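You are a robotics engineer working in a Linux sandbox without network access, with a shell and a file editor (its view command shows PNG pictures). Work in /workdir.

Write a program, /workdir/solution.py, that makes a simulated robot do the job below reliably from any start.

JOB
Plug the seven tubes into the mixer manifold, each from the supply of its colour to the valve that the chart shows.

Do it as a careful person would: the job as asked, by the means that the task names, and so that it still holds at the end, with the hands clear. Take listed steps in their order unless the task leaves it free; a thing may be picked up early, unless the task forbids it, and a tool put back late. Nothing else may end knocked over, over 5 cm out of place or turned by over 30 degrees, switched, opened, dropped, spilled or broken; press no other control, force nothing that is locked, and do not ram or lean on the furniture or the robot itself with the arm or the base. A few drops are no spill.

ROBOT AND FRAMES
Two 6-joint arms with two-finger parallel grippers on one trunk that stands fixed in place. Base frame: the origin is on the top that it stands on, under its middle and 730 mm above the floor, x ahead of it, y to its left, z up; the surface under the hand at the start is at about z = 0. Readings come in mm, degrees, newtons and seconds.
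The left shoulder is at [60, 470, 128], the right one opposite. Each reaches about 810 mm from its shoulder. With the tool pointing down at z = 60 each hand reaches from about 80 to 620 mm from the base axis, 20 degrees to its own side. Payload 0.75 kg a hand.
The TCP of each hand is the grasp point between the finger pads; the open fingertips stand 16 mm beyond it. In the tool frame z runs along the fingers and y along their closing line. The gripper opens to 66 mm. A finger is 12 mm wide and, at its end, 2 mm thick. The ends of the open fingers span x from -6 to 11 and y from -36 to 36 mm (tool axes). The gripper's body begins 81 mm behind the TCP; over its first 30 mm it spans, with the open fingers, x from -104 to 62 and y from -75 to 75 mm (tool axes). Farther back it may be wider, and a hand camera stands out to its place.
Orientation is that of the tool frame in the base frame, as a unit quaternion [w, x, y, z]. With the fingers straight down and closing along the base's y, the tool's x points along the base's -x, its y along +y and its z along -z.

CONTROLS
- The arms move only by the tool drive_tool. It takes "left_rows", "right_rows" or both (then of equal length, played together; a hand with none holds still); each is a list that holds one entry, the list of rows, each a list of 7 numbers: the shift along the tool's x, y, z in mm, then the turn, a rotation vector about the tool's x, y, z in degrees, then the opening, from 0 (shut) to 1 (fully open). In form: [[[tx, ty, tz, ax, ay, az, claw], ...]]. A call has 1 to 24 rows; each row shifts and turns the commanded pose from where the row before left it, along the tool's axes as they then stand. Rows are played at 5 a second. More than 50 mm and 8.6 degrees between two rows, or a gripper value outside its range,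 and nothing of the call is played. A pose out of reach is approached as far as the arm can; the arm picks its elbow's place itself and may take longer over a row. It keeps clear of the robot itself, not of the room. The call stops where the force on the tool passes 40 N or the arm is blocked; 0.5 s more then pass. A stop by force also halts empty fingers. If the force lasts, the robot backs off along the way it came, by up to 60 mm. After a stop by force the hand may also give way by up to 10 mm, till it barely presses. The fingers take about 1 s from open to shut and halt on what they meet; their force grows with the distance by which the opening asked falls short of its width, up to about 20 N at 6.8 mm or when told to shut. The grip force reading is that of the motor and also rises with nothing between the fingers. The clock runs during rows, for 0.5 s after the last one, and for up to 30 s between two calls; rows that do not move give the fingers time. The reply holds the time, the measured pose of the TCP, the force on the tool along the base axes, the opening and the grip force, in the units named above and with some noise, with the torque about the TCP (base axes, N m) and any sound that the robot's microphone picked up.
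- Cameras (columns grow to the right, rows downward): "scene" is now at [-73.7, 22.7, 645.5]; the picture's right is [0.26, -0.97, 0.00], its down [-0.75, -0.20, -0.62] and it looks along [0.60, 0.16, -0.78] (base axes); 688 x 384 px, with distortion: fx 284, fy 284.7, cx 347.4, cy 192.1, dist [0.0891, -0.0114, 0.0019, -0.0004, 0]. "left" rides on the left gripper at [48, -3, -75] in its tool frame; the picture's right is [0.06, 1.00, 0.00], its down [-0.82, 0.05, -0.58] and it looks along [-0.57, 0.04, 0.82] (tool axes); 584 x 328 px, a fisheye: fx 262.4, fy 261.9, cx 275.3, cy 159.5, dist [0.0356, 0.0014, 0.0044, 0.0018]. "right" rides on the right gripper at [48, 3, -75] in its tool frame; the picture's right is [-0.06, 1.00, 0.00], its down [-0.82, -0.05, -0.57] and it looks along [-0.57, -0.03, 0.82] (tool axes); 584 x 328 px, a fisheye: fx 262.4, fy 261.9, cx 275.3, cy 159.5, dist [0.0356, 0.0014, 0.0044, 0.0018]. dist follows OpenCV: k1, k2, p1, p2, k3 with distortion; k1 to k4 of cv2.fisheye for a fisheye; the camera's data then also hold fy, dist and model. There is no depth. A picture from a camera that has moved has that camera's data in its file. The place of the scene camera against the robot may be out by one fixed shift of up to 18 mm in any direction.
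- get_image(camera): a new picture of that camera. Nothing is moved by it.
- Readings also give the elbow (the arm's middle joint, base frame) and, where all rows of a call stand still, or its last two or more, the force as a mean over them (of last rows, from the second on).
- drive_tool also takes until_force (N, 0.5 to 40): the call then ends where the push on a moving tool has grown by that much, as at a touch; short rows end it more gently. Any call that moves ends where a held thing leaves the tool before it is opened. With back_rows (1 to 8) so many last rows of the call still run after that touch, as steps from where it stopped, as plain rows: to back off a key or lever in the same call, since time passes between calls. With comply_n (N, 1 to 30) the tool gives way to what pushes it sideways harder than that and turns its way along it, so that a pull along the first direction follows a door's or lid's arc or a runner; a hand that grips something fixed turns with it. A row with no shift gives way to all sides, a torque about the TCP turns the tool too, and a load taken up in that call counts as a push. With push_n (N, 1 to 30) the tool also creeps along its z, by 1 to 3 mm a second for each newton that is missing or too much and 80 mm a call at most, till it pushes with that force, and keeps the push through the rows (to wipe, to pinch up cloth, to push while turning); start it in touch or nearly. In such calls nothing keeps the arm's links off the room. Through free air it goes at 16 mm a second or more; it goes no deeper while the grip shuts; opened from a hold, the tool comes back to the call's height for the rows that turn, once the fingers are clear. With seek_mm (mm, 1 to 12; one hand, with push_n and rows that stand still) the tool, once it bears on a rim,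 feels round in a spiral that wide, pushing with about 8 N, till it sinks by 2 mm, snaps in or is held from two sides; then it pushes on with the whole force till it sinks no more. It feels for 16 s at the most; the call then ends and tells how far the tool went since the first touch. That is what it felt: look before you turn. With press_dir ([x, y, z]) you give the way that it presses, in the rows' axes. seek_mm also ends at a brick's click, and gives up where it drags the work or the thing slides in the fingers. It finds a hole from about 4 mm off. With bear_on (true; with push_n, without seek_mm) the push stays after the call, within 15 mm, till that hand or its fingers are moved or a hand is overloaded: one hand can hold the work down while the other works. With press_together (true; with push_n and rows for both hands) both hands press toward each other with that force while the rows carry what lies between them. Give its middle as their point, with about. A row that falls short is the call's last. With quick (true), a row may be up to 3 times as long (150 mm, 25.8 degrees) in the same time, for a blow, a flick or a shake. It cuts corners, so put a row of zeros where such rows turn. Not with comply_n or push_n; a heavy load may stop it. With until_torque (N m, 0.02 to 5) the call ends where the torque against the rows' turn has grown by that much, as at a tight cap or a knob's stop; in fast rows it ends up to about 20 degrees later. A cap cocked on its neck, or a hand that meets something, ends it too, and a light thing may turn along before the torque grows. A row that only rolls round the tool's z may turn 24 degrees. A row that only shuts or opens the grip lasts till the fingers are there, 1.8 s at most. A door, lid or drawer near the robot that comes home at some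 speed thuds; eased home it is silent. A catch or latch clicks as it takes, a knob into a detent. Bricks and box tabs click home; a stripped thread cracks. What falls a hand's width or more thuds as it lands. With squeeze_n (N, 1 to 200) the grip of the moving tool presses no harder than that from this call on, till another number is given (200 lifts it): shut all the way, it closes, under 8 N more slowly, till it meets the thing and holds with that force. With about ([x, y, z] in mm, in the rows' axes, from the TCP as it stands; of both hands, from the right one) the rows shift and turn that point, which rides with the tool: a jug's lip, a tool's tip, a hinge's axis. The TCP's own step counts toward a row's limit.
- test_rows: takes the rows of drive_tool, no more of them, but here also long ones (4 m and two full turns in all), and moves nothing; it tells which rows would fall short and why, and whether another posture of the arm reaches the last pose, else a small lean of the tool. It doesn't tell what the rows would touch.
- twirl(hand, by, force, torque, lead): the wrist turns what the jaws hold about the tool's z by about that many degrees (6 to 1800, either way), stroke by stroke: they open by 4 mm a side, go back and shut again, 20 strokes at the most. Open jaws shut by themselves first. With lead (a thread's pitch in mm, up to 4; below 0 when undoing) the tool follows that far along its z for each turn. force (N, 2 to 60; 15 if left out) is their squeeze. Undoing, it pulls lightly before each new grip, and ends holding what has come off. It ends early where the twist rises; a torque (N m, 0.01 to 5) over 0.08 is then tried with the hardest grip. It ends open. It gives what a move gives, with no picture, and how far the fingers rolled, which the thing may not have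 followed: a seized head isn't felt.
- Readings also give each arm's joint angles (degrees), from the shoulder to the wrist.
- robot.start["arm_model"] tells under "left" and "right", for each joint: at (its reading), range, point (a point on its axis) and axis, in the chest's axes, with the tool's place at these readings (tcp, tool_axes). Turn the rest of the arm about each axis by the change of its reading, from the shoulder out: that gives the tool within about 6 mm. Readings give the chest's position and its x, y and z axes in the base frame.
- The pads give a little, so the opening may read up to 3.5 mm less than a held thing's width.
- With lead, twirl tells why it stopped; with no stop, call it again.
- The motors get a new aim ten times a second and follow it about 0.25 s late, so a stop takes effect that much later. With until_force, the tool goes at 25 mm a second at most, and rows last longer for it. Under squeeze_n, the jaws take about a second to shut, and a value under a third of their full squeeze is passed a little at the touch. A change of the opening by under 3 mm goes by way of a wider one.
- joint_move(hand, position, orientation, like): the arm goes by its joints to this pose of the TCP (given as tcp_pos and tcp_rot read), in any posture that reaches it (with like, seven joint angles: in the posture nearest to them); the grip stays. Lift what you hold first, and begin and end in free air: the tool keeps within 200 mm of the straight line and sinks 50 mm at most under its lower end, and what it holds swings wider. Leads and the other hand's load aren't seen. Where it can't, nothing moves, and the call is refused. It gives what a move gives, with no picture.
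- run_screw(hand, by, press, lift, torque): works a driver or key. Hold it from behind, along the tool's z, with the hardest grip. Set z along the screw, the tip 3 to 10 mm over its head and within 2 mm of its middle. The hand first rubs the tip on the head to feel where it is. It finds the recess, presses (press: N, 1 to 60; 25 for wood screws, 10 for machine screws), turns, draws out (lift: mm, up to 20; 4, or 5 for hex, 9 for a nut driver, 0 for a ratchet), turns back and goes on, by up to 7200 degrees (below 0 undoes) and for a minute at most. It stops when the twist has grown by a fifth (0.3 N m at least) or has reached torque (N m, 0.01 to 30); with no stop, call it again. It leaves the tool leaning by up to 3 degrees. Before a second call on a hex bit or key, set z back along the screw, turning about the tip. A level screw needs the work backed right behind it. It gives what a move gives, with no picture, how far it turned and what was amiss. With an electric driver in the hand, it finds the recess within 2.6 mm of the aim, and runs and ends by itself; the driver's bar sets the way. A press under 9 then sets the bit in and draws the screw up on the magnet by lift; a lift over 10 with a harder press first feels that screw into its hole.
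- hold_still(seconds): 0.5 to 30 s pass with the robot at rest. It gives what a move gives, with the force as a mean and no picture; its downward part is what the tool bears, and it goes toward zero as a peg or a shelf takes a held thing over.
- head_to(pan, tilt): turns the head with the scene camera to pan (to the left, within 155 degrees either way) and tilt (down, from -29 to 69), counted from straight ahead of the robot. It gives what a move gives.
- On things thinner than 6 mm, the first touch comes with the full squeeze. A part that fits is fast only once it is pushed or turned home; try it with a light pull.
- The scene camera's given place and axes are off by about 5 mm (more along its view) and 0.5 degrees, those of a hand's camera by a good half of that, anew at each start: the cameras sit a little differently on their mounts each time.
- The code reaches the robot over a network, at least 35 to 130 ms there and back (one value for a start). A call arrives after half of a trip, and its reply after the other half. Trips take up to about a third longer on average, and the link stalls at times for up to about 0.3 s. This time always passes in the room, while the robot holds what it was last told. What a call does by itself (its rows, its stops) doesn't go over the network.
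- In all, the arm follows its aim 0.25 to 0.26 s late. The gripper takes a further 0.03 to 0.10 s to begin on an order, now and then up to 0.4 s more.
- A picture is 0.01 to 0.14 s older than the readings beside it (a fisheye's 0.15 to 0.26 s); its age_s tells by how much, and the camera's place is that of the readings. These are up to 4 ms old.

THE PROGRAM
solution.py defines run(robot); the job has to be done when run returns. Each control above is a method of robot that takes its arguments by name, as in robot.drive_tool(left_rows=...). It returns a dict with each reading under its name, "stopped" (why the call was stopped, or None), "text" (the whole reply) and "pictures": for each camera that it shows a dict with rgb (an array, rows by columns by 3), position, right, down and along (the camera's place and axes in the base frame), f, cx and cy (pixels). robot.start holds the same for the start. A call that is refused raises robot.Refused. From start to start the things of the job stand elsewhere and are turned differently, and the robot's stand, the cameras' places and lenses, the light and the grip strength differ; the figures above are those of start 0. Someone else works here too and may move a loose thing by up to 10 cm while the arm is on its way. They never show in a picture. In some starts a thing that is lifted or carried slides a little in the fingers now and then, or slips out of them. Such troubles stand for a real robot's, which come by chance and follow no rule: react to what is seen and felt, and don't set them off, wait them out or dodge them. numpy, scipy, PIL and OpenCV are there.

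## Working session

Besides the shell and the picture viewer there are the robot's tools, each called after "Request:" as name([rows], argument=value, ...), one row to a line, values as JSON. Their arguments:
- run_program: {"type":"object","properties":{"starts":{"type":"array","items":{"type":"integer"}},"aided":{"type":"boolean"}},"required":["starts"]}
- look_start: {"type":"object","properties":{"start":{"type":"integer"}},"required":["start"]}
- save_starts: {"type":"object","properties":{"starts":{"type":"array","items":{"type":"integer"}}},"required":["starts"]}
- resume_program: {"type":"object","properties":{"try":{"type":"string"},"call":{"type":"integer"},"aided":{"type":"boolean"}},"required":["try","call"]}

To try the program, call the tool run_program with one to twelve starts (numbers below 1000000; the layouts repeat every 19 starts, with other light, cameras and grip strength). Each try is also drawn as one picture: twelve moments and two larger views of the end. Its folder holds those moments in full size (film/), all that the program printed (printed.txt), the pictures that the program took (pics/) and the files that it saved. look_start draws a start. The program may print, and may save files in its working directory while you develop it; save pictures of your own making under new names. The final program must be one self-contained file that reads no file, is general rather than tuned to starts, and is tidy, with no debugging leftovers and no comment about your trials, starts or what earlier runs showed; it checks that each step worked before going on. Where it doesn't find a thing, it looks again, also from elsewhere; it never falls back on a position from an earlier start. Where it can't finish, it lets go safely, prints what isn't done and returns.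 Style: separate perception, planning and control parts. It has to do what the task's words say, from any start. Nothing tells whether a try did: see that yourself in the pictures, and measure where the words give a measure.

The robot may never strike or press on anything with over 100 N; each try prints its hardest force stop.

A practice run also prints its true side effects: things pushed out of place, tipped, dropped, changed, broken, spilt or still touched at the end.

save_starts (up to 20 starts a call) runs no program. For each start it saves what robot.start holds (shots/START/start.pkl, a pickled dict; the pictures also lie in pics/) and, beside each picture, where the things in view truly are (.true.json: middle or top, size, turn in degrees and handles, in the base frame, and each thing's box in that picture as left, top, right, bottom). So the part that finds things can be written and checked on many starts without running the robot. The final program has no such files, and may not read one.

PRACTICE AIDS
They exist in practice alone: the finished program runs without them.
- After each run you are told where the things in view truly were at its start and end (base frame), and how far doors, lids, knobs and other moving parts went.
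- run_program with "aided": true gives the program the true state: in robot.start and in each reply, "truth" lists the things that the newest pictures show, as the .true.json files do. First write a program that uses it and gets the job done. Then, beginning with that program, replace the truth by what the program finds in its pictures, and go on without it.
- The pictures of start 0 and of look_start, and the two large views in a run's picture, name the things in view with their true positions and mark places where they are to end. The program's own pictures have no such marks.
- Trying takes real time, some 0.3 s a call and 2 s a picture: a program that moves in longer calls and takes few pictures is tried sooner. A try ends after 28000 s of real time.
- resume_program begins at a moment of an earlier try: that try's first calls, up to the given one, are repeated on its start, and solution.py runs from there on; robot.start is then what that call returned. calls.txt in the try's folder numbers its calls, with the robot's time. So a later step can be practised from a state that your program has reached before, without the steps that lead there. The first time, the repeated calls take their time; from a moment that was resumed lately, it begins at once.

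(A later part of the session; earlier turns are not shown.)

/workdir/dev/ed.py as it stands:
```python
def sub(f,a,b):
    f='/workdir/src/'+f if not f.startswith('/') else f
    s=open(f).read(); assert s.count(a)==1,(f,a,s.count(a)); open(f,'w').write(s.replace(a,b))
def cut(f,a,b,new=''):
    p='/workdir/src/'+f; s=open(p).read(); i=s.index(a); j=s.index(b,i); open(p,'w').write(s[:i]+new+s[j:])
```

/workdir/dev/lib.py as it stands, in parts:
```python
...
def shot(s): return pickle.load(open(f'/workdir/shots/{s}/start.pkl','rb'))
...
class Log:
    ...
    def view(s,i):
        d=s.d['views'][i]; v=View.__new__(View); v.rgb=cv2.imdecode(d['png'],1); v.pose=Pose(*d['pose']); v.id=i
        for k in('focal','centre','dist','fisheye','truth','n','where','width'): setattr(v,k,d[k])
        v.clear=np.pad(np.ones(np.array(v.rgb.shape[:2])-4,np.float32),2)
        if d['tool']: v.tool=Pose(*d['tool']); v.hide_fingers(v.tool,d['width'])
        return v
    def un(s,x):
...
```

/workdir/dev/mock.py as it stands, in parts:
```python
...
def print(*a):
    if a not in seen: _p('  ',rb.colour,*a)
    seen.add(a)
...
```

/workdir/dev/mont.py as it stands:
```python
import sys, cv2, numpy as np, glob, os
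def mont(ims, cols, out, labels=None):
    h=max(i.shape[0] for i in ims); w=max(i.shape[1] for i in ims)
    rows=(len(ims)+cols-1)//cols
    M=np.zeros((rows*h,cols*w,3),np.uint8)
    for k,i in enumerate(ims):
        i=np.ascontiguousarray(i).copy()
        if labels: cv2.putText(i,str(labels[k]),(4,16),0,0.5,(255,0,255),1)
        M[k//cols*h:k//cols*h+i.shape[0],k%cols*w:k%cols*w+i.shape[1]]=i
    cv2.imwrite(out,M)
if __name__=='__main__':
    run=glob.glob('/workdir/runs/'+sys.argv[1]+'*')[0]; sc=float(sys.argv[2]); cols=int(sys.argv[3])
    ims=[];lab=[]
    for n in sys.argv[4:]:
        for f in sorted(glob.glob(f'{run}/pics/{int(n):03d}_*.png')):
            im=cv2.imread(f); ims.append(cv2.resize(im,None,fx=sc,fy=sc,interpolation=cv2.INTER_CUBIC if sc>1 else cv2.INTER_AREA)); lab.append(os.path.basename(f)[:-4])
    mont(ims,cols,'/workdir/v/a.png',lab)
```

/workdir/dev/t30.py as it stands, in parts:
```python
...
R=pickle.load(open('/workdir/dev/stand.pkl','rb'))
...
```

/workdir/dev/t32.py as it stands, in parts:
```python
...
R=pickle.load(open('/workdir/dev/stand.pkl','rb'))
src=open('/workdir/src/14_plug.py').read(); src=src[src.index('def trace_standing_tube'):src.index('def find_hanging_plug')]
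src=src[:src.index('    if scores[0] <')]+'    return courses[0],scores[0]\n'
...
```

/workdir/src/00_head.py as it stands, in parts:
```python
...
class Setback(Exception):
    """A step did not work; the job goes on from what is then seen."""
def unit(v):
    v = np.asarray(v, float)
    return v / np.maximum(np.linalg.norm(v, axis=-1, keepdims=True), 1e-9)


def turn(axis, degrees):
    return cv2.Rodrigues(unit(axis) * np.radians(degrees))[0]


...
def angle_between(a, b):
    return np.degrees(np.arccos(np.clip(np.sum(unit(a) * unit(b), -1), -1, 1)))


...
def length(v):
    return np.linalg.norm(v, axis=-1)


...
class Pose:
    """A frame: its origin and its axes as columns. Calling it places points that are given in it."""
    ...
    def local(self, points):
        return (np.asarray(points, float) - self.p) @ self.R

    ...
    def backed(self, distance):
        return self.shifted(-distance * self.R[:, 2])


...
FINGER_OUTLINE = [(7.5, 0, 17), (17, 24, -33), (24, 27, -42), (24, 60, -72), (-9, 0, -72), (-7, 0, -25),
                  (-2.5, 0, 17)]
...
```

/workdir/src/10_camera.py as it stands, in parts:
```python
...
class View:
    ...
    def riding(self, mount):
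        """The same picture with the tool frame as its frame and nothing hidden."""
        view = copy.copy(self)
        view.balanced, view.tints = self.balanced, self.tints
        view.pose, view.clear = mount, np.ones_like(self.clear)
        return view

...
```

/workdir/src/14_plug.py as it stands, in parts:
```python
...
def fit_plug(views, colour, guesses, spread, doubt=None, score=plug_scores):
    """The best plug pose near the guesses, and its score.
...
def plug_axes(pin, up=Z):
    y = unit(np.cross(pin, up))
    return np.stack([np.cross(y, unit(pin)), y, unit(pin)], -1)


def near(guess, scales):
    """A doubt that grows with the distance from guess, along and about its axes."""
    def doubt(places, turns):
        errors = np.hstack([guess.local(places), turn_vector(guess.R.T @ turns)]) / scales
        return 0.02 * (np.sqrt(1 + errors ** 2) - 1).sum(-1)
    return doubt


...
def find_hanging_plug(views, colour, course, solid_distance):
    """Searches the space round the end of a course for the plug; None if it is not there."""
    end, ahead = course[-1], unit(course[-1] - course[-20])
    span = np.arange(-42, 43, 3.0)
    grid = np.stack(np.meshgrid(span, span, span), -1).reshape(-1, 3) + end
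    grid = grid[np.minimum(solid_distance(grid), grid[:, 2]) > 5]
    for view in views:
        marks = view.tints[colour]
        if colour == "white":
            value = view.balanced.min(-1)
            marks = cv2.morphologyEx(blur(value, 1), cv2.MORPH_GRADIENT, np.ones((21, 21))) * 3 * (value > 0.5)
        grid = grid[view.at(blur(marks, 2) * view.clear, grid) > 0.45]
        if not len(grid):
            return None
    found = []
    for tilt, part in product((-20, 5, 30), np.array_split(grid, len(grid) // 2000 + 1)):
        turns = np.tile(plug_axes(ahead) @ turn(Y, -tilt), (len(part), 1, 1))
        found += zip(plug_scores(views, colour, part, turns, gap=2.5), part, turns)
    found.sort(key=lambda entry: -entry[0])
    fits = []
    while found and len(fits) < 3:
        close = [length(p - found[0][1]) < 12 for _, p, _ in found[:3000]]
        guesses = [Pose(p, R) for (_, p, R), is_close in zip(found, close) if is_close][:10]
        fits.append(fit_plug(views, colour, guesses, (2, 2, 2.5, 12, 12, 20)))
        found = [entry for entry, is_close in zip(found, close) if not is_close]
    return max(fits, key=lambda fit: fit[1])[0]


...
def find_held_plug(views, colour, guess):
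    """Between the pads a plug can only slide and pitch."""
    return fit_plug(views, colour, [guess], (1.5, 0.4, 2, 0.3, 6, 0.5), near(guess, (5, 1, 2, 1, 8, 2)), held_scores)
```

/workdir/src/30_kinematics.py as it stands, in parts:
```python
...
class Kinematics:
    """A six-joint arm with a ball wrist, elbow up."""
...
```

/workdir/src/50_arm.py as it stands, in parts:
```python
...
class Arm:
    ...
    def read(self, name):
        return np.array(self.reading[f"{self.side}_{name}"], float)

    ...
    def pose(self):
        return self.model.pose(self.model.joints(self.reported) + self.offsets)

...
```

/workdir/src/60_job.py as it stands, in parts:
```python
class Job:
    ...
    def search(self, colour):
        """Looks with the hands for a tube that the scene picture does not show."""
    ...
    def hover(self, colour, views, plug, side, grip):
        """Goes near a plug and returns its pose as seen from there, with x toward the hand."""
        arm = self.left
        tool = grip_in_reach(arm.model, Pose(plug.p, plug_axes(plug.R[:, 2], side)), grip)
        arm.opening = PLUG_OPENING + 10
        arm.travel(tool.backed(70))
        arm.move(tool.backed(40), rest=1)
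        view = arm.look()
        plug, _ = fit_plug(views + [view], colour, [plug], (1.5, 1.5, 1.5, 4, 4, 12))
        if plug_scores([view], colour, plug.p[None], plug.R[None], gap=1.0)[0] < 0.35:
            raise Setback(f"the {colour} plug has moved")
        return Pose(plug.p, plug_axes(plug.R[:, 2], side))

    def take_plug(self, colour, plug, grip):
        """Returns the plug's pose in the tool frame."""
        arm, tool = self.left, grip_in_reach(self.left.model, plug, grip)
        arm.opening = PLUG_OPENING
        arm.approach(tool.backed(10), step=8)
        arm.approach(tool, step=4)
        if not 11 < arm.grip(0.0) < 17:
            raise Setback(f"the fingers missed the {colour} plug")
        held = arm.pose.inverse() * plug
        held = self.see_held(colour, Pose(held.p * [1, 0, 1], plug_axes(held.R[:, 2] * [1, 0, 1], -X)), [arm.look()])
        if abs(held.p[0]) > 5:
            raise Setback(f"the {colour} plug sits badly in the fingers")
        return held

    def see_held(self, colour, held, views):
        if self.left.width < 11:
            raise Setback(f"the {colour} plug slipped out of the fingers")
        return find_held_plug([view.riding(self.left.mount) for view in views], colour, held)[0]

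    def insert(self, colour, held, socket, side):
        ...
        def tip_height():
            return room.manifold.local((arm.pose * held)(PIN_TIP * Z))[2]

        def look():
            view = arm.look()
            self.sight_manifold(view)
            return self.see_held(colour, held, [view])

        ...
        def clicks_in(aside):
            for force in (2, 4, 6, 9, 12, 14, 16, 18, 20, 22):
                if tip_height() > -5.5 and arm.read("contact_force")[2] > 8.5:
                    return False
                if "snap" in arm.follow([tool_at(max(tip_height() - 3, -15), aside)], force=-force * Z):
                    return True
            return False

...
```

```bash
cd /workdir && cat dev/t40.py; for f in runs/0[345]*/printed.txt; do grep -H "find_hanging_plug" $f | grep err; done | python3 -c "
import sys,re
import numpy as np
for l in sys.stdin:
    m=re.search(r'err \[(.*?)\] tilt (\d+)/(\d+)',l); e=np.array(m[1].split(),float)
    if np.linalg.norm(e)>6 or abs(int(m[2])-int(m[3]))>10: print(l.strip()[:170])
"; cat src/10_camera.py
```

```text
exec(open('/workdir/dev/lib.py').read())
from multiprocessing import Pool
def job(d):
    L=Log(os.path.basename(d)); out=[]
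    C=L.d['calls']; room=None; st=None
    for k,(nm,n,a,r) in enumerate(C):
        if nm=='plan_carry': room=L.un(a[0])
        if nm=='trace_standing_tube': st=a
        if nm=='find_hanging_plug' and r is not None and st:
            nxt=[c for c in C[k:] if c[0]=='fit_plug' and c[2][1]==a[1] and len(c[2][0])==3]
            if not nxt: continue
            P=L.un(nxt[0][3])[0]; s=L.un(st)
            course=trace_standing_tube(s[0],s[1],s[2],room.solid_distance)
            out.append((L.name,n,a[1],course,P,room))
    return out
if __name__=='__main__':
    cv2.setNumThreads(0)
    R=sum(Pool(2).map(job,sorted(glob.glob('/workdir/runs/042_*'))),[])
    pickle.dump(R,open('/workdir/dev/hang.pkl','wb'))
    for sel in (lambda c:c=='white',lambda c:c!='white'):
        E=[]
        for name,n,c,course,P,room in R:
            G=Pose(course[-1],plug_axes(unit(course[-1]-course[-20])))
            if sel(c): E.append(np.append(G.local(P.p),turn_vector(G.R.T@plug_axes(P.R[:,2]))))
        print(len(E)); print(np.percentile(E,[0,10,50,90,100],axis=0).round())
runs/036_start52/printed.txt:[661 1087] find_hanging_plug az 179 dist 96 z 25 score 0.71 err [-92.5   1.  -17.6] tilt 28/1
runs/036_start52/printed.txt:[667 1112] find_hanging_plug az 201 dist 112 z 100 score 0.54 err [49.4 21.8  8. ] tilt 21/61
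runs/036_start65/printed.txt:[327 549] find_hanging_plug az 180 dist 162 z 50 score 0.77 err [ 7.3 -2.1  2.7] tilt 49/47
runs/036_start65/printed.txt:[588 921] find_hanging_plug az 156 dist 161 z 49 score 0.79 err [ 8.9 -1.8  2.4] tilt 47/47
runs/036_start65/printed.txt:[672 1059] find_hanging_plug az 202 dist 162 z 50 score 0.78 err [ 8.3 -1.8  1.2] tilt 48/48
runs/036_start65/printed.txt:[752 1193] find_hanging_plug az 176 dist 162 z 53 score 0.88 err [ 7.1 -0.7 -1.1] tilt 47/48
runs/036_start84/printed.txt:[377 616] find_hanging_plug az 178 dist 169 z 39 score 0.73 err [ 8.2 -0.8  1.2] tilt 46/44
runs/036_start84/printed.txt:[458 744] find_hanging_plug az 160 dist 164 z 50 score 0.60 err [ 7.5  2.7 -7.2] tilt 63/117
runs/036_start84/printed.txt:[576 876] find_hanging_plug az 163 dist 144 z 38 score 0.71 err [ 8.6 -0.1 -0.1] tilt 93/94
runs/036_start84/printed.txt:[587 898] find_hanging_plug az 166 dist 144 z 37 score 0.72 err [ 7.8  0.  -1.8] tilt 93/95
runs/036_start84/printed.txt:[603 928] find_hanging_plug az 166 dist 143 z 38 score 0.73 err [ 9.  -0.3  1.1] tilt 91/91
runs/036_start84/printed.txt:[619 958] find_hanging_plug az 169 dist 143 z 38 score 0.71 err [8.6 0.1 1. ] tilt 89/93
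runs/036_start84/printed.txt:[680 1051] find_hanging_plug az 194 dist 161 z 51 score 0.70 err [ 8.1 -1.1  1.7] tilt 50/49
runs/036_start84/printed.txt:[749 1139] find_hanging_plug az 192 dist 136 z 44 score 0.79 err [ 8.3 -1.9  0.5] tilt 28/24
runs/036_start84/printed.txt:[830 1266] find_hanging_plug az 192 dist 163 z 47 score 0.74 err [ 8.7 -0.8  0.5] tilt 45/46
runs/036_start84/printed.txt:[918 1396] find_hanging_plug az 164 dist 162 z 46 score 0.79 err [ 7.8 -0.9 -1.9] tilt 44/48
runs/036_start84/printed.txt:[958 1459] find_hanging_plug az 157 dist 154 z 40 score 0.53 err [10.   4.3 -7.3] tilt 44/104
runs/036_start84/printed.txt:[1070 1585] find_hanging_plug az 159 dist 143 z 35 score 0.73 err [ 9.1 -0.7 -1.3] tilt 83/91
runs/036_start84/printed.txt:[1076 1601] find_hanging_plug az 159 dist 143 z 36 score 0.72 err [ 8.9 -0.8 -0.1] tilt 82/91
runs/036_start84/printed.txt:[1082 1617] find_hanging_plug az 158 dist 143 z 35 score 0.72 err [ 8.7 -0.  -1.7] tilt 84/91
runs/036_start84/printed.txt:[1088 1632] find_hanging_plug az 158 dist 143 z 34 score 0.71 err [ 9.2  0.1 -2.1] tilt 83/91
runs/036_start84/printed.txt:[1103 1665] find_hanging_plug az 159 dist 142 z 37 score 0.70 err [ 9.4 -1.1  0.8] tilt 82/91
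runs/039_start46/printed.txt:[366 632] find_hanging_plug az 174 dist 160 z 54 score 0.76 err [ 7.6 -1.4  1. ] tilt 51/50
runs/039_start46/printed.txt:[453 772] find_hanging_plug az 227 dist 166 z 123 score 0.75 err [ 8.1 -1.2 -1.6] tilt 66/71
runs/039_start46/printed.txt:[534 895] find_hanging_plug az 152 dist 161 z 52 score 0.78 err [ 8.8 -2.3  1.7] tilt 49/48
runs/039_start46/printed.txt:[619 1039] find_hanging_plug az 184 dist 165 z 49 score 0.72 err [ 9.2 -2.1 -0.2] tilt 45/47
runs/039_start46/printed.txt:[703 1185] find_hanging_plug az 177 dist 163 z 46 score 0.90 err [ 8.9 -1.4 -0.1] tilt 43/47
runs/039_start84/printed.txt:[369 625] find_hanging_plug az 167 dist 160 z 54 score 0.77 err [ 8.7 -1.6  2.4] tilt 51/50
runs/039_start84/printed.txt:[453 760] find_hanging_plug az 247 dist 118 z 25 score 0.44 err [ 57.5  13.8 -82.4] tilt 9/67
runs/039_start84/printed.txt:[459 774] find_hanging_plug az 240 dist 158 z 107 score 0.70 err [ 8.4 -2.2 -1. ] tilt 69/66
runs/039_start84/printed.txt:[538 894] find_hanging_plug az 178 dist 161 z 51 score 0.75 err [ 7.9 -1.3  1.4] tilt 49/48
runs/039_start84/printed.txt:[623 1025] find_hanging_plug az 174 dist 163 z 47 score 0.63 err [ 8.8 -1.9  2. ] tilt 46/45
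runs/039_start84/printed.txt:[701 1148] find_hanging_plug az 176 dist 164 z 50 score 0.78 err [ 9.  -0.8  0.6] tilt 44/47
runs/040_start5/printed.txt:[313 482] find_hanging_plug az 169 dist 161 z 55 score 0.82 err [ 7.8 -2.4 -0.6] tilt 49/48
runs/040_start5/printed.txt:[396 617] find_hanging_plug az 183 dist 165 z 46 score 0.77 err [ 7.9 -2.4 -0.5] tilt 44/47
runs/040_start5/printed.txt:[482 743] find_hanging_plug az 149 dist 163 z 50 score 0.81 err [ 9.3 -2.8  0.9] tilt 50/48
runs/040_start5/printed.txt:[572 887] find_hanging_plug az 137 dist 166 z 38 score 0.74 err [ 9.9 -2.6  1.4] tilt 43/44
runs/040_start5/printed.txt:[685 1069] find_hanging_plug az 175 dist 163 z 49 score 0.80 err [ 9.  -2.8  0.1] tilt 43/46
runs/040_start84/printed.txt:[404 643] find_hanging_plug az 174 dist 167 z 47 score 0.74 err [ 8.7 -1.3  2.1] tilt 49/46
runs/040_start84/printed.txt:[499 786] find_hanging_plug az 309 dist 151 z 51 score 0.47 err [ 5.9 -3.  -0.7] tilt 43/48
runs/040_start84/printed.txt:[599 955] find_hanging_plug az 195 dist 161 z 53 score 0.72 err [ 8.2 -1.4  1.6] tilt 51/49
runs/040_start84/printed.txt:[692 1099] find_hanging_plug az 68 dist 60 z 53 score 0.54 err [30.7 57.9 14.1] tilt 109/1
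runs/040_start84/printed.txt:[704 1129] find_hanging_plug az 143 dist 114 z 22 score 0.47 err [-84.   67.1 -20.6] tilt 41/1
runs/040_start84/printed.txt:[716 1159] find_hanging_plug az 70 dist 70 z 40 score 0.49 err [32.2 66.5 -3.1] tilt 30/1
runs/040_start84/printed.txt:[728 1189] find_hanging_plug az 136 dist 108 z 36 score 0.49 err [-71.   73.3  -6.5] tilt 46/1
runs/040_start84/printed.txt:[740 1218] find_hanging_plug az 72 dist 67 z 52 score 0.54 err [28.7 65.4 13.5] tilt 121/1
runs/040_start84/printed.txt:[808 1322] find_hanging_plug az 176 dist 160 z 52 score 0.83 err [ 9.  -1.2  1.2] tilt 46/49
runs/040_start84/printed.txt:[881 1443] find_hanging_plug az 182 dist 166 z 20 score 0.78 err [ 9.2 -1.6  0.6] tilt 45/46
runs/042_start103/printed.txt:[378 615] find_hanging_plug az 181 dist 161 z 50 off [8.2 1.9 8.9] [82, 83] err [ 7.2 -2.4  2.2] tilt 49/47
runs/042_start103/printed.txt:[463 749] find_hanging_plug az 208 dist 157 z 40 off [ 2.5 -1.6 -1.7] [101, 102] err [ 6.9 -2.4 -0.9] tilt 43/43
runs/042_start103/printed.txt:[574 898] find_hanging_plug az 156 dist 160 z 65 off [ 3.6  0.9 -0.5] [121, 122] err [10.4 -4.5  5.6] tilt 50/50
runs/042_start103/printed.txt:[664 1037] find_hanging_plug az 176 dist 161 z 51 off [-1.   3.4 -8.7] [140, 141] err [ 9.1 -1.7  2.3] tilt 43/47
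runs/042_start103/printed.txt:[756 1187] find_hanging_plug az 180 dist 163 z 47 off [ 0.7 -3.8 -1.4] [159, 160] err [ 8.2 -1.9 -0.6] tilt 42/46
runs/042_start141/printed.txt:[394 639] find_hanging_plug az 174 dist 161 z 54 off [ 7.7 -2.9 17.3] [85, 86] err [ 7.9 -1.8  1.4] tilt 52/50
runs/042_start141/printed.txt:[487 779] find_hanging_plug az 256 dist 166 z 118 off [-3.4 -0.6  4.9] [104, 105] err [ 7.2 -2.2  0. ] tilt 67/70
runs/042_start141/printed.txt:[573 909] find_hanging_plug az 187 dist 158 z 119 off [-3.2 -0.3 -6. ] [123, 124] err [ 8.8 -2.   2.6] tilt 67/68
runs/042_start141/printed.txt:[656 1042] find_hanging_plug az 181 dist 164 z 51 off [-1.7  1.8 -8.8] [142, 143] err [ 9.  -2.2  1.5] tilt 43/47
runs/042_start141/printed.txt:[738 1180] find_hanging_plug az 178 dist 164 z 55 off [ 0.4 -0.6  4.1] [161, 162] err [ 9.  -0.4  0.8] tilt 44/47
runs/042_start160/printed.txt:[462 775] find_hanging_plug az 174 dist 161 z 53 off [ 2.7 -5.4 24.5] [102, 103] err [ 7. -3.  1.] tilt 51/49
runs/042_start160/printed.txt:[550 910] find_hanging_plug az 250 dist 162 z 115 off [ 6.7  2.3 -2. ] [121, 122] err [ 6.6 -3.1  1.1] tilt 69/70
runs/042_start160/printed.txt:[639 1043] find_hanging_plug az 192 dist 159 z 104 off [3.3 0.2 0.5] [140, 141] err [ 8.2 -3.1  2.4] tilt 64/63
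runs/042_start160/printed.txt:[731 1194] find_hanging_plug az 177 dist 166 z 47 off [ -6.8   2.6 -13.8] [159, 160] err [ 6.8 -3.3  0.8] tilt 32/46
runs/042_start160/printed.txt:[822 1335] find_hanging_plug az 178 dist 160 z 50 off [ 3.  -0.3 -1.7] [178, 179] err [ 9.6 -3.3  2.2] tilt 48/48
runs/042_start179/printed.txt:[410 673] find_hanging_plug az 172 dist 161 z 53 off [ 6.5 -7.6 17.9] [86, 87] err [ 8.5 -0.9  1. ] tilt 50/50
runs/042_start179/printed.txt:[506 819] find_hanging_plug az 242 dist 161 z 119 off [ 14.2  -6.7 -36.6] [105, 106] err [ 9.5 -0.4  1.2] tilt 64/68
runs/042_start179/printed.txt:[597 956] find_hanging_plug az 175 dist 160 z 113 off [-1.5 -0.3 -4.1] [124, 125] err [ 9.4 -1.5  2.9] tilt 68/66
runs/042_start179/printed.txt:[685 1097] find_hanging_plug az 181 dist 163 z 49 off [ 2.7 -0.3 -6.8] [143, 144] err [ 9.  -1.1  0.9] tilt 45/46
runs/042_start179/printed.txt:[774 1235] find_hanging_plug az 175 dist 161 z 51 off [-2.5  3.3 -0.3] [162, 163] err [ 8.8 -0.4  0.7] tilt 47/49
runs/042_start198/printed.txt:[380 619] find_hanging_plug az 174 dist 161 z 53 off [ 5.  -4.7 24.2] [80, 81] err [ 7.9 -2.   0.7] tilt 51/49
runs/042_start198/printed.txt:[469 760] find_hanging_plug az 231 dist 163 z 116 off [  5.8   0.9 -14.8] [99, 100] err [ 7.7 -1.9 -1.7] tilt 66/66
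runs/042_start198/printed.txt:[559 893] find_hanging_plug az 148 dist 161 z 51 off [ 2.5  2.4 -7.4] [118, 119] err [ 9.4 -1.5  2.6] tilt 48/48
runs/042_start198/printed.txt:[647 1033] find_hanging_plug az 181 dist 164 z 47 off [-0.5  3.2 -4.8] [137, 138] err [ 8.9 -1.1 -0.4] tilt 45/46
runs/042_start198/printed.txt:[742 1176] find_hanging_plug az 172 dist 160 z 51 off [-1.  -1.2 -6.9] [157, 158] err [ 9.1 -1.5  0.5] tilt 45/47
runs/042_start24/printed.txt:[270 446] find_hanging_plug az 175 dist 163 z 50 off [ -1.5   1.7 -11. ] [65, 66] err [ 8.2 -2.  -0.3] tilt 49/47
runs/042_start24/printed.txt:[355 580] find_hanging_plug az 194 dist 167 z 40 off [ 8.1 -1.  -0.3] [84, 85] err [ 8.7 -3.  -1.3] tilt 45/46
runs/042_start24/printed.txt:[438 710] find_hanging_plug az 194 dist 163 z 113 off [-4.7 -1.1 -5.7] [103, 104] err [ 7.6 -1.7  0.1] tilt 68/67
runs/042_start24/printed.txt:[525 847] find_hanging_plug az 202 dist 168 z 103 off [-0.8  1.1 -4.8] [122, 123] err [ 8.8 -2.7  1.7] tilt 63/64
runs/042_start24/printed.txt:[609 984] find_hanging_plug az 169 dist 165 z 46 off [-3.4  4.3  0.4] [141, 142] err [ 9.5 -1.9 -0. ] tilt 45/45
runs/042_start37/printed.txt:[635 1013] find_hanging_plug az 182 dist 163 z 55 off [ 7.6 -3.4 11.8] [142, 143] err [ 6.6 -1.5  0.9] tilt 44/49
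runs/042_start71/printed.txt:[605 949] find_hanging_plug az 152 dist 160 z 54 off [ 3.8 -0.2 -1.9] [129, 130] err [ 5.4 -2.3  2.8] tilt 48/49
runs/053_start3042/printed.txt:[641 906] find_hanging_plug az 188 dist 173 z 28 off [ -8.1   2.7 -19. ] [135, 136] err [ -4.1  -0.  -10.4] tilt 29/45


# ======================================================================================
# Perception
# ======================================================================================

def sample(image, uv):
    """Bilinear image values at pixel positions of any shape."""
    flat = uv.reshape(-1, 2).astype(np.float32)
    count = len(flat)
    grid = np.resize(flat, (count // 1024 + 1, 1024, 2))
    values = cv2.remap(image, grid, None, cv2.INTER_LINEAR)
    return values.reshape((-1,) + image.shape[2:])[:count].reshape(uv.shape[:-1] + image.shape[2:])


def blur(image, sigma):
    return cv2.GaussianBlur(image.astype(np.float32), (0, 0), sigma)


class View:
    """A picture with the model of its camera."""

    def __init__(self, picture):
        self.rgb = np.asarray(picture["rgb"], np.uint8)
        u, _, vt = np.linalg.svd(np.array([picture[k] for k in ("right", "down", "along")], float).T)
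        self.pose = Pose(np.array(picture["position"], float), u @ vt)
        self.focal = np.array([picture["f"], picture.get("fy", picture["f"])], float)
        self.centre = np.array([picture["cx"], picture["cy"]], float)
        self.dist = np.resize(np.append(picture.get("dist", []), np.zeros(5)), 5)
        self.fisheye = picture.get("model") == "fisheye"
        self.clear = np.pad(np.ones(np.array(self.rgb.shape[:2]) - 4, np.float32), 2)

    def project(self, points):
        x, y, z = np.moveaxis(self.pose.local(points), -1, 0)
        d = self.dist
        if self.fisheye:
            r = np.hypot(x, y) + 1e-9
            t = np.arctan2(r, z)
            t2 = t * t
            k = t * (1 + t2 * (d[0] + t2 * (d[1] + t2 * (d[2] + t2 * d[3])))) / r
            a, b = x * k, y * k
        else:
            z = np.maximum(z, 0.5 * np.hypot(x, y))
            x, y = x / z, y / z
            r2 = x * x + y * y
            k = 1 + r2 * (d[0] + r2 * (d[1] + r2 * d[4]))
            a = x * k + 2 * d[2] * x * y + d[3] * (r2 + 2 * x * x)
            b = y * k + d[2] * (r2 + 2 * y * y) + 2 * d[3] * x * y
        return np.stack([a, b], -1) * self.focal + self.centre

    def hide_fingers(self, tool, width):
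        """Marks the fingers and the rim of the lens as showing nothing of the bench."""
        corners = np.array(FINGER_OUTLINE + FINGER_OUTLINE[:1]) + width / 2 * Y
        outline = np.concatenate([np.linspace(a, b, 8) for a, b in zip(corners, corners[1:])])
        for side in (1, -1):
            polygon = [np.round(self.project(tool(outline * [1, side, 1]))).astype(np.int32)]
            cv2.fillPoly(self.clear, polygon, 0)
            cv2.polylines(self.clear, polygon, True, 0, 7)
        rows, columns = np.indices(self.clear.shape)
        self.clear[np.hypot(columns - self.centre[0], rows - self.centre[1]) > 1.15 * self.focal[0]] = 0

    def riding(self, mount):
        """The same picture with the tool frame as its frame and nothing hidden."""
        view = copy.copy(self)
        view.balanced, view.tints = self.balanced, self.tints
        view.pose, view.clear = mount, np.ones_like(self.clear)
        return view

    def sees(self, points):
        return sample(self.clear, self.project(points)) > 0.99

    def at(self, image, points):
        return sample(image, self.project(points))

    @cached_property
    def balanced(self):
        """The picture without its colour cast, scaled so that the table nearby is about 1."""
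        rgb = blur(self.rgb, 0.6)
        pixels = rgb[(self.clear > 0) & (rgb.min(-1) > 40) & (rgb.max(-1) < 250)]
        rgb /= np.median(pixels / pixels.mean(-1, keepdims=True), axis=0)
        value = rgb.max(-1)
        typical = np.percentile(value[self.clear > 0], 75)
        table = (np.ptp(rgb, axis=-1) < 0.12 * value) & (value > 0.55 * typical) & (self.clear > 0)
        light = (blur(value * table, 14) + 0.02 * typical) / (blur(table, 14) + 0.02)
        return (rgb / light[..., None]).astype(np.float32)

    @cached_property
    def tints(self):
        """For each colour, a picture of how much each pixel looks like it (0 to 1)."""
        hue, saturation, value = cv2.split(cv2.cvtColor(self.balanced, cv2.COLOR_RGB2HSV))
        chroma = saturation * value
        spans = {"red": (-15, 9), "orange": (14, 32), "yellow": (40, 60), "green": (100, 160), "blue": (200, 235)}
        tints = {name: ramp(np.abs(wrap(hue - (a + b) / 2)), (b - a) / 2 + 6, (b - a) / 2)
                 * ramp(saturation, 0.06, 0.45) * ramp(chroma, 0.04, 0.1) for name, (a, b) in spans.items()}
        tints["blue"] *= ramp(chroma, 0.13, 0.25)

        # Brown has the hue of orange and brass that of yellow; both are duller.
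        vivid = ramp(value + 0.7 * chroma, 1.0, 1.2)
        if self.fisheye:
            vivid = np.maximum(vivid, ramp(saturation, 0.63, 0.72) * ramp(chroma, 0.2, 0.35))
        orange, yellow = (cv2.dilate(blur(vivid * (tints[name] > 0.3), 0.6), np.ones((5, 5)))
                          for name in ("orange", "yellow"))
        tints["brown"] = np.minimum(tints["orange"] * (1.2 if self.fisheye else 3), 1) * (1 - orange)
        tints["orange"] *= orange
        tints["yellow"] *= 0.2 + 0.8 * yellow

        around = cv2.morphologyEx(blur(value, 1), cv2.MORPH_OPEN, np.ones((41, 41) if self.fisheye else (9, 9)))
        tints["white"] = ramp(value - np.maximum(around, 0.95), 0.06, 0.25) * ramp(saturation, 0.2, 0.1)
        return tints


def level_grid(x_range, y_range, z, step):
    xs, ys = np.meshgrid(np.arange(*x_range, step), np.arange(*y_range, step), indexing="ij")
    return np.stack([xs, ys, np.full(xs.shape, z)], -1).astype(float)
```

```bash
cd /workdir && cat > dev/t61.py <<'E'
exec(open('dev/lib.py').read())
H=[];F=[]
for d in sorted(glob.glob('runs/04[12]_*')+glob.glob('runs/053_*')):
    L=Log(os.path.basename(d))
    for nm,n,a,r in L.d['calls']:
        if nm=='find_held_plug':
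            h=Pose(*r[0][1:]); H.append([*h.p,angle_between(h.R[:,2],Z),r[1],h.local(FINGER_OUTLINE[-1])[2],h.local(FINGER_OUTLINE[0])[0]])
    snaps=[int(m) for m in re.findall(r'\[(\d+) \d+\] heard: snap',open(d+'/printed.txt').read())]
    M={m[1]:m for m in L.d['moves']}
    for n in snaps: F.append([max(M[k][7][2] for k in range(n-4,n) if k in M), M[n][7][2]])
H=np.array(H);F=np.array(F)
print(len(H)); print(np.percentile(H,[0,0.3,1,10,50,90,99,99.7,100],axis=0).round(2))
print(len(F)); print(np.percentile(F,[0,1,10,50,90,99,100],axis=0).T)
E
python3 dev/t61.py
```

```text
1080
[[ -3.1   -0.17   2.27  37.83   0.34  -0.96 -12.73]
 [ -2.02  -0.15   6.27  38.44   0.36  -0.67 -12.44]
 [ -1.74  -0.1    7.14  39.22   0.39  -0.11 -12.19]
 [ -0.69   0.06   8.7   41.13   0.47   1.82 -10.78]
 [  0.46   0.26  13.11  46.89   0.57   5.25  -7.32]
 [  1.49   0.47  16.45  51.12   0.63   8.04  -5.94]
 [  2.54   0.61  17.97  55.33   0.68   9.6   -5.36]
 [  2.68   0.68  18.51  58.75   0.69  10.46  -5.04]
 [  9.25   0.74  18.87  59.99   0.7   17.59  -4.42]]
350
[[ 4.5   8.14  9.5  10.9  12.6  14.71 25.4 ]
 [ 8.2   8.8   9.4  11.4  15.71 18.2  29.1 ]]
```

```bash
cd /workdir && cat > dev/t62.py <<'E'
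exec(open('/workdir/dev/lib.py').read())
from multiprocessing import Pool
def cases(d):
    L=Log(os.path.basename(d)); C=L.d['calls']
    for k,(nm,n,a,r) in enumerate(C):
        if nm=='fit_plug' and len(a[0])==3:
            prev=[c[0] for c in C[:k] if c[0] in('find_hanging_plug','trace_tube')][-1]
            yield L,n,a,r,prev=='find_hanging_plug'
def v0(views,c,plug): return fit_plug(views,c,[plug],(1.5,1.5,1.5,4,4,12))
def v1(views,c,plug): return fit_plug(views,c,[plug],(3,3,4,8,8,12))
def v2(views,c,plug):
    return max((fit_plug(views,c,[plug.backed(d)],(2,2,2,6,6,12)) for d in (0,8,-8)),key=lambda f:f[1])
def job(d):
    out=[]; rnd=np.random.default_rng(1)
    for L,n,a,r,hang in cases(d):
        if not hang or a[1] not in ('white','brown','yellow'): continue
        views=L.un(a[0]); P=L.un(r)[0]; G0=L.un(a[2])[0]
        for k in range(2):
            G=G0 if k==0 else Pose(P.p+10*unit(rnd.normal(size=3)*[.5,.3,1]),turn(rnd.normal(size=3),15)@P.R)
            row=[]
            for f in (v0,v1,v2):
                Q,s=f(views,a[1],G); row+=[length(Q.p-P.p),angle_between(Q.R[:,2],P.R[:,2]),s]
            out.append((L.name,n,a[1],k,row))
    return out
if __name__=='__main__':
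    cv2.setNumThreads(0)
    R=sum(Pool(2).map(job,sorted(glob.glob('/workdir/runs/04[12]_*')+glob.glob('/workdir/runs/053_*'))),[])
    for k in range(2):
      for c in ('white','brown','yellow'):
        E=np.array([r[4] for r in R if r[3]==k and r[2]==c]); print(k,c,len(E),'bad',(E[:,0::3]>2.5).sum(0),'mean',E.mean(0))
    for r in R:
        if r[3]==0 and max(r[4][0::3])>2: print(r[:3],np.array(r[4]))
E
time python3 dev/t62.py
```

```text
0 white 26 bad [0 1 1] mean [0.   0.   0.66 0.75 1.14 0.66 0.71 0.93 0.67]
0 brown 25 bad [0 0 0] mean [0.   0.   0.78 0.35 0.78 0.78 0.28 0.59 0.78]
0 yellow 25 bad [0 0 0] mean [0.   0.   0.76 0.27 0.54 0.76 0.19 0.48 0.76]
1 white 26 bad [2 1 1] mean [1.16 1.68 0.66 0.8  1.11 0.66 0.74 0.98 0.67]
1 brown 25 bad [1 0 0] mean [1.33 1.   0.77 0.27 0.52 0.78 0.29 0.47 0.78]
1 yellow 25 bad [0 0 0] mean [0.62 0.7  0.75 0.26 0.51 0.76 0.2  0.44 0.76]
('053_start3042', 644, 'white') [ 0.    0.    0.63 11.79 10.61  0.66 11.21 10.53  0.66]
real	3m50.170s
user	6m57.859s
sys	0m1.041s
```

```bash
cd /workdir && sed -i 's/04\[12\]_/042_/' dev/t63.py && time python3 dev/t63.py
```

```text
42 [1.77 3.31 1.63 2.82] [3 3]
('053_start3042', 641, 0) [13.63 18.63 12.48 17.47]
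('053_start3042', 641, 1) [12.78 18.27 12.57 18.33]
('053_start3042', 641, 2) [13.4  18.7  13.49 17.67]
real	4m15.631s
user	6m56.281s
sys	0m14.997s
```

```bash
cd /workdir && python3 - <<'E'
exec(open('dev/ed.py').read())
sub('14_plug.py',"    fits = []\n","    fits, doubt = [], near(Pose(end, plug_axes(ahead)), (15, 10, 20, 10, 15, np.inf))\n")
sub('14_plug.py',"(2, 2, 2.5, 12, 12, 20)))","(2, 2, 2.5, 12, 12, 20), doubt))")
sub('14_plug.py',"    return max(fits, key=lambda fit: fit[1])[0]\n",'''    return max(fits, key=lambda fit: fit[1] - doubt(fit[0].p[None], fit[0].R[None])[0])[0]


def refit_plug(views, colour, plug):
    """A plug's pose from more views; its place along its axis is the least certain."""
    fits = [fit_plug(views, colour, [plug.backed(shift)], (2, 2, 2, 6, 6, 12)) for shift in (0, 8, -8)]
    return max(fits, key=lambda fit: fit[1])[0]
''')
sub('60_job.py',"        plug, _ = fit_plug(views + [view], colour, [plug], (1.5, 1.5, 1.5, 4, 4, 12))\n","        plug = refit_plug(views + [view], colour, plug)\n")
sub('60_job.py','''        held = self.see_held(colour, Pose(held.p * [1, 0, 1], plug_axes(held.R[:, 2] * [1, 0, 1], -X)), [arm.look()])
        if abs(held.p[0]) > 5:
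            raise Setback(f"the {colour} plug sits badly in the fingers")
        return held

    def see_held(self, colour, held, views):
        if self.left.width < 11:
            raise Setback(f"the {colour} plug slipped out of the fingers")
        return find_held_plug([view.riding(self.left.mount) for view in views], colour, held)[0]
''','''        return self.see_held(colour, Pose(held.p * [1, 0, 1], plug_axes(held.R[:, 2] * [1, 0, 1], -X)), arm.look())

    def see_held(self, colour, guess, view):
        if self.left.width < 11:
            raise Setback(f"the {colour} plug slipped out of the fingers")
        held, _ = find_held_plug([view.riding(self.left.mount)], colour, guess)
        if abs(held.p[0]) > 5:
            raise Setback(f"the {colour} plug sits badly in the fingers")
        return held
''')
sub('60_job.py',"self.see_held(colour, held, [view])","self.see_held(colour, held, view)")
sub('60_job.py','''if tip_height() > -5.5 and arm.read("contact_force")[2] > 8.5:''','''if arm.read("contact_force")[2] > (8.5 if tip_height() > -5.5 else 27):''')
E
grep -n -B8 -A6 thud runs/053_start3042/printed.txt | cut -c1-200; grep -c thud runs/04[1-5]*/printed.txt runs/05*/printed.txt | grep -v ':0'
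```

```text
12-[28 53] track_manifold (9, '[2.2 1.5 2.4] [0.9 0.4 0.5]')
13-[30 57] track_manifold (10, '[-1.2  0.1  1. ] [ 0.6 -0.4  0.1]')
14-[32 62] track_manifold (11, '[-2.4 -1.  -0.6] [ 0.6 -0.4 -0.3]')
15-[38 73] lies_on ('yellow', 'brown', False)
16-[38 73] lies_on ('orange', 'brown', True)
17-[42 78] lies_on ('yellow', 'orange', True)
18-[46 83] lies_on ('red', 'yellow', False)
19-[46 83] plan_carry yellow grip [331.1 413.   21. ] z [  0.   0. -10.] release [471.5 451.6  23. ] over 138
20:[61 102] heard: thud
21-[71 118] lies_on ('yellow', 'red', False)
22-[71 118] plan_carry red grip [437.9 492.4  17. ] z [  0.   0. -10.] release [150. 129.  23.] over 120
23-[95 153] fit_plug [25, 26] red [154.1 251.3   7.7] pin [ 0.6 10.  -0.1] score 0.75 
24-[99 162] fit_plug [25, 26, 27] red [154.1 251.3   8.5] pin [ 0.6 10.   0.4] score 0.76 
25-[103 166] find_held_plug [28] red [ 0.   0.1 14.7] slant 41.2 score 0.52 
26-[107 177] track_manifold (29, '[0.1 0.3 0.1] [0.  0.1 0.1]')
runs/041_start1147/printed.txt:1
runs/044_start27/printed.txt:1
runs/045_start27/printed.txt:1
runs/053_start3042/printed.txt:1
```

```bash
cd /workdir && cat > dev/t64.py <<'E'
exec(open('dev/lib.py').read())
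L=Log('053_start3042')
K=Kinematics(shot(0),'left')
for m in L.d['moves']:
    if 52<=m[1]<=66: print(m[0],m[1],K.pose(m[3]).p.round(),'F',m[7],'w',m[9],'err',m[10])
print([(i,v['n'],v['where'][-2:]) for i,v in enumerate(L.d['views']) if 33<v['n']<75])
E
python3 dev/t64.py; grep -B3 -A1 thud runs/041_start1147/printed.txt | cut -c1-200; cat dev/vv.py
```

```text
left 52 [326. 414.  21.] F [-0.5  0.   1.6] w 20.2 err [-0.67  0.22 -1.14]
left 53 [326. 414.  21.] F [-0.2  0.5  1.3] w 20.2 err [-0.18 -0.19 -1.03]
left 54 [326. 414.  21.] F [-0.1  0.5  0.5] w 20.2 err [-0.38 -0.29 -0.73]
left 55 [326. 414.  21.] F [-0.1  0.5  1.5] w 20.2 err [-0.48 -0.29 -0.33]
left 56 [325. 414.  20.] F [ 0.2 -0.3  1.2] w 20.2 err [-0.89 -0.09 -0.73]
left 57 [326. 414.  20.] F [ 0.  -0.5  1.4] w 20.2 err [-0.69 -0.2  -0.43]
left 58 [325. 414.  19.] F [ 1.3 -0.1  2.2] w 20.2 err [-1.09 -0.01 -0.62]
left 59 [325. 413.  19.] F [1.5 0.  0.9] w 4.3 err [-1.09 -1.07 -0.59]
left 60 [323. 413. 169.] F [ 0.1 -0.8 -2.3] w 4.3 err [-2.12 -0.38 -0.72]
left 61 [465. 453. 173.] F [ 0.6 -0.5  0.7] w 4.3 err [-1.3   0.34  0.47]
left 62 [465. 453.  26.] F [ 0.6 -0.5  1.4] w 4.3 err [-1.3  -0.24  1.66]
left 63 [465. 452.  25.] F [1.7 1.2 1.6] w 30.2 err [-1.61 -0.43  0.36]
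left 64 [465. 452.  75.] F [ 0.8 -0.2 -2.7] w 30.2 err [-1.11 -0.3   0.54]
left 65 [272. 477. 335.] F [ 1.5 -0.2 -2.2] w 30.2 err [-2.28 -1.17  3.8 ]
[(12, 34, ['survey', 'overview']), (13, 36, ['look_along', 'look_at']), (14, 38, ['look_along', 'look_at']), (15, 40, ['look_along', 'look_at']), (16, 42, ['look_along', 'look_at']), (17, 44, ['look_along', 'look_at']), (18, 46, ['look_along', 'look_at']), (19, 48, ['carry', 'take_tube']), (20, 66, ['survey', 'overview']), (21, 67, ['survey', 'overview']), (22, 69, ['look_along', 'look_at']), (23, 71, ['look_along', 'look_at']), (24, 74, ['carry', 'take_tube'])]
[45 88] lies_on ('yellow', 'brown', True)
[45 88] lies_on ('orange', 'brown', True)
[49 93] plan_carry yellow grip [352.2 454.6  17. ] z [  0.   0. -10.] release [513.1 461.7  23. ] over 150
[56 107] heard: thud
[65 122] lies_on ('brown', 'red', False)
exec(open('/workdir/dev/lib.py').read())
ims=[];lab=[]
for a in sys.argv[2:]:
    r,ids=a.split(':'); L=Log(r)
    for i in map(int,ids.split(',')):
        v=L.view(i); im=v.rgb[:,:,::-1]
        im=im[:300,40:540] if v.fisheye else cv2.resize(im[90:270,190:490],(500,300),interpolation=cv2.INTER_CUBIC)
        ims.append(im.copy()); lab.append(f'{r[4:]} {i} n{v.n} {v.where[-2]}')
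mont(ims,int(sys.argv[1]),'/workdir/v/a.png',lab)
```

```bash
cd /workdir && python3 dev/vv.py 2 053_start3042:12,17,18,20
```

```text
(no output)
```

View /workdir/v/a.png

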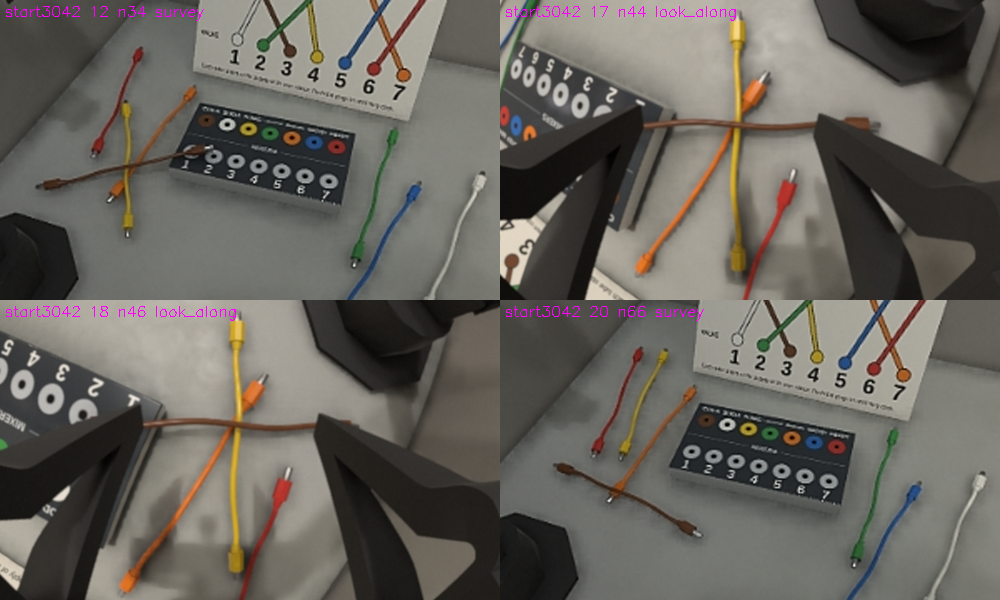

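```bash
cd /workdir && cat src/13_tubes.py; grep -h lies_on runs/04[1-5]*/printed.txt runs/05*/printed.txt | wc -l; for f in runs/04[1-5]*/printed.txt runs/05*/printed.txt; do s=$(echo $f | sed 's/.*start\([0-9]*\).*/\1/'); grep lies_on $f | sed "s/.*lies_on/$((s%19))/"; done | sort -n | uniq -c | grep True | tr -d "'" | tr -s ' ' | tr '\n' ';'
```

```text
# ---- Loose tubes ----

@dataclass
class Tube:
    """Points every 2 mm from plug to plug, and how well each was seen."""
    colour: str
    points: np.ndarray
    seen: np.ndarray

    def direction(self, i):
        return unit(self.points[min(i + 7, len(self.points) - 1)] - self.points[max(i - 7, 0)])

    @property
    def frame(self):
        a, b = self.points[[0, -1]]
        return Pose(level(self.points.mean(0)), turn(Z, bearing(b - a)))


def straightest_run(points, weights):
    """The frame of the tube-long strip that holds the most of these table points."""
    best, frame = 0.0, None
    for angle in range(-90, 90, 3):
        R = turn(Z, angle)
        local = (points @ R)[:, :2]
        corner = local.min(0) - 12
        cells = np.round((local - corner) / 4).astype(int)
        found = np.zeros(cells.max(0) + 4)
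        np.maximum.at(found, tuple(cells.T), weights)
        found = ndimage.maximum_filter1d(found, 5, axis=1) + 0.2 * found
        runs = ndimage.uniform_filter1d(found, 65, axis=0, mode="constant")
        if runs.max() > best:
            middle = corner + 4 * np.array(np.unravel_index(runs.argmax(), runs.shape))
            best, frame = runs.max(), Pose(R @ np.append(middle, 0), R)
    return frame


def tube_tint(view, colour, manifold, chart):
    """The colour's picture without what is printed on the chart and the manifold."""
    def rectangle(pose, xs, ys):
        corners = [(xs[i], ys[j], 0) for i, j in ((0, 0), (0, 1), (1, 1), (1, 0), (0, 0))]
        return pose(np.concatenate([np.linspace(a, b, 12) for a, b in zip(corners, corners[1:])]))

    margin = 4 if view.fisheye else 14
    outlines = [rectangle(chart, (8 - margin, CHART_LENGTH), np.add(CHART_SIDES, (-margin, margin)))]
    outlines += list(manifold(SOCKETS[SUPPLY, :, None] + (RING_RADIUS + margin / 2) * heading(np.arange(0, 360, 30))))
    if colour == "white":
        outlines.append(rectangle(manifold, *np.outer(MANIFOLD_HALF + margin, (-1, 1))))
    tint = view.tints[colour].copy()
    for outline in outlines:
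        cv2.fillPoly(tint, [np.clip(view.project(outline), -1e4, 1e4).astype(np.int32)], 0)
    return blur(tint, 1.5 if view.fisheye else 0.5)


def agreed_tint(views, tints, points):
    """The least tint that the views show at each point; a point that some cannot see counts less."""
    seen = np.array([view.sees(points) for view in views])
    values = np.array([view.at(tint, points) for view, tint in zip(views, tints)])
    return np.where(seen, values, 1).min(0) * np.sqrt(seen.mean(0))


def trace_tube(views, colour, frame, manifold, chart):
    """Follows a tube near the x axis of frame; two views or more also give its height."""
    heights = np.arange(3, 52, 2.0) if len(views) > 1 else [5.0]
    cells = frame(np.stack(np.meshgrid(np.arange(-200, 201, 2.0), np.arange(-45, 46, 1.0), heights,
                                       indexing="ij"), -1))
    evidence = partial(agreed_tint, views, [tube_tint(view, colour, manifold, chart) for view in views])

    # The best smooth path through the cells, by dynamic programming.
    gains = evidence(cells) - 0.002 * cells[..., 2]
    bend = -np.hypot(*np.meshgrid([0.1, 0, 0.1], [0.06, 0, 0.06]))
    for i in range(1, len(gains)):
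        gains[i] += ndimage.grey_dilation(gains[i - 1], structure=bend, mode="nearest")
    places = np.stack(np.indices(gains.shape[1:]), -1)
    path, cost = [], 0
    for gain, slab in zip(gains[::-1], cells[::-1]):
        place = np.unravel_index((gain - cost).argmax(), gain.shape)
        path.append(slab[place])
        jump = np.abs(places - place)
        cost = length(jump * [0.06, 0.1]) + 1e3 * (jump.max(-1) > 1)
    path = ndimage.gaussian_filter1d(np.array(path[::-1]), 3, axis=0, mode="nearest")
    along = np.append(0, np.cumsum(length(np.diff(path, axis=0))))
    path = np.column_stack([np.interp(np.arange(0, along[-1], 2.0), along, c) for c in path.T])

    # The tube is the stretch of that path that has a plug's width at both ends.
    seen = evidence(path)
    broad = np.minimum(*(evidence(path + side * frame.R[:, 1]) for side in (-4.5, 4.5)))
    count = int(PLUG_SPACING / 2)
    total = np.append(0, np.cumsum(np.minimum(seen, 0.5)))
    plugs = ndimage.uniform_filter1d(broad, 11)
    first = max(range(6, len(path) - count - 7),
                key=lambda i: total[i + count + 6] - total[i - 5] + 8 * (plugs[i] + plugs[i + count]))
    part = slice(first, first + count + 1)
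    return Tube(colour, path[part], seen[part]) if np.mean(seen[part] > 0.2) > 0.2 else None


def find_tube(view, colour, manifold, chart):
    """Searches the whole table for the tube of this colour; None if the picture does not show it."""
    grid = level_grid((-20, 780), (-420, 630), 5.0, 2.0).reshape(-1, 3)
    tint = view.at(tube_tint(view, colour, manifold, chart) * view.clear, grid)
    marked = tint > 0.15
    if marked.sum() < 30:
        return None
    return trace_tube([view], colour, straightest_run(grid[marked], tint[marked]), manifold, chart)


def still_there(view, tube, spot):
    """Whether a close picture shows the tube near spot where it was traced."""
    distances = length(level(tube.points - spot))
    close = distances < min(35, 8 + distances[[0, -1]].min())
    points = tube.points[close & view.sees(tube.points) & (tube.seen > 0.1)]
    tint = cv2.dilate(view.tints[tube.colour], np.ones((11, 11)))
    return np.sum(view.at(tint, points) > 0.25) > 0.5 * len(points)
236
 1 1 (brown, red, True); 2 2 (orange, brown, True); 2 2 (yellow, orange, True); 1 7 (brown, red, True); 1 7 (orange, brown, True); 1 7 (yellow, brown, True); 1 8 (brown, orange, True); 3 8 (green, blue, True); 5 8 (white, blue, True); 1 12 (brown, red, True); 3 14 (orange, red, True); 1 14 (red, brown, True); 1 14 (white, green, True); 2 17 (brown, red, True); 1 17 (orange, brown, True); 1 17 (orange, red, True);
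```

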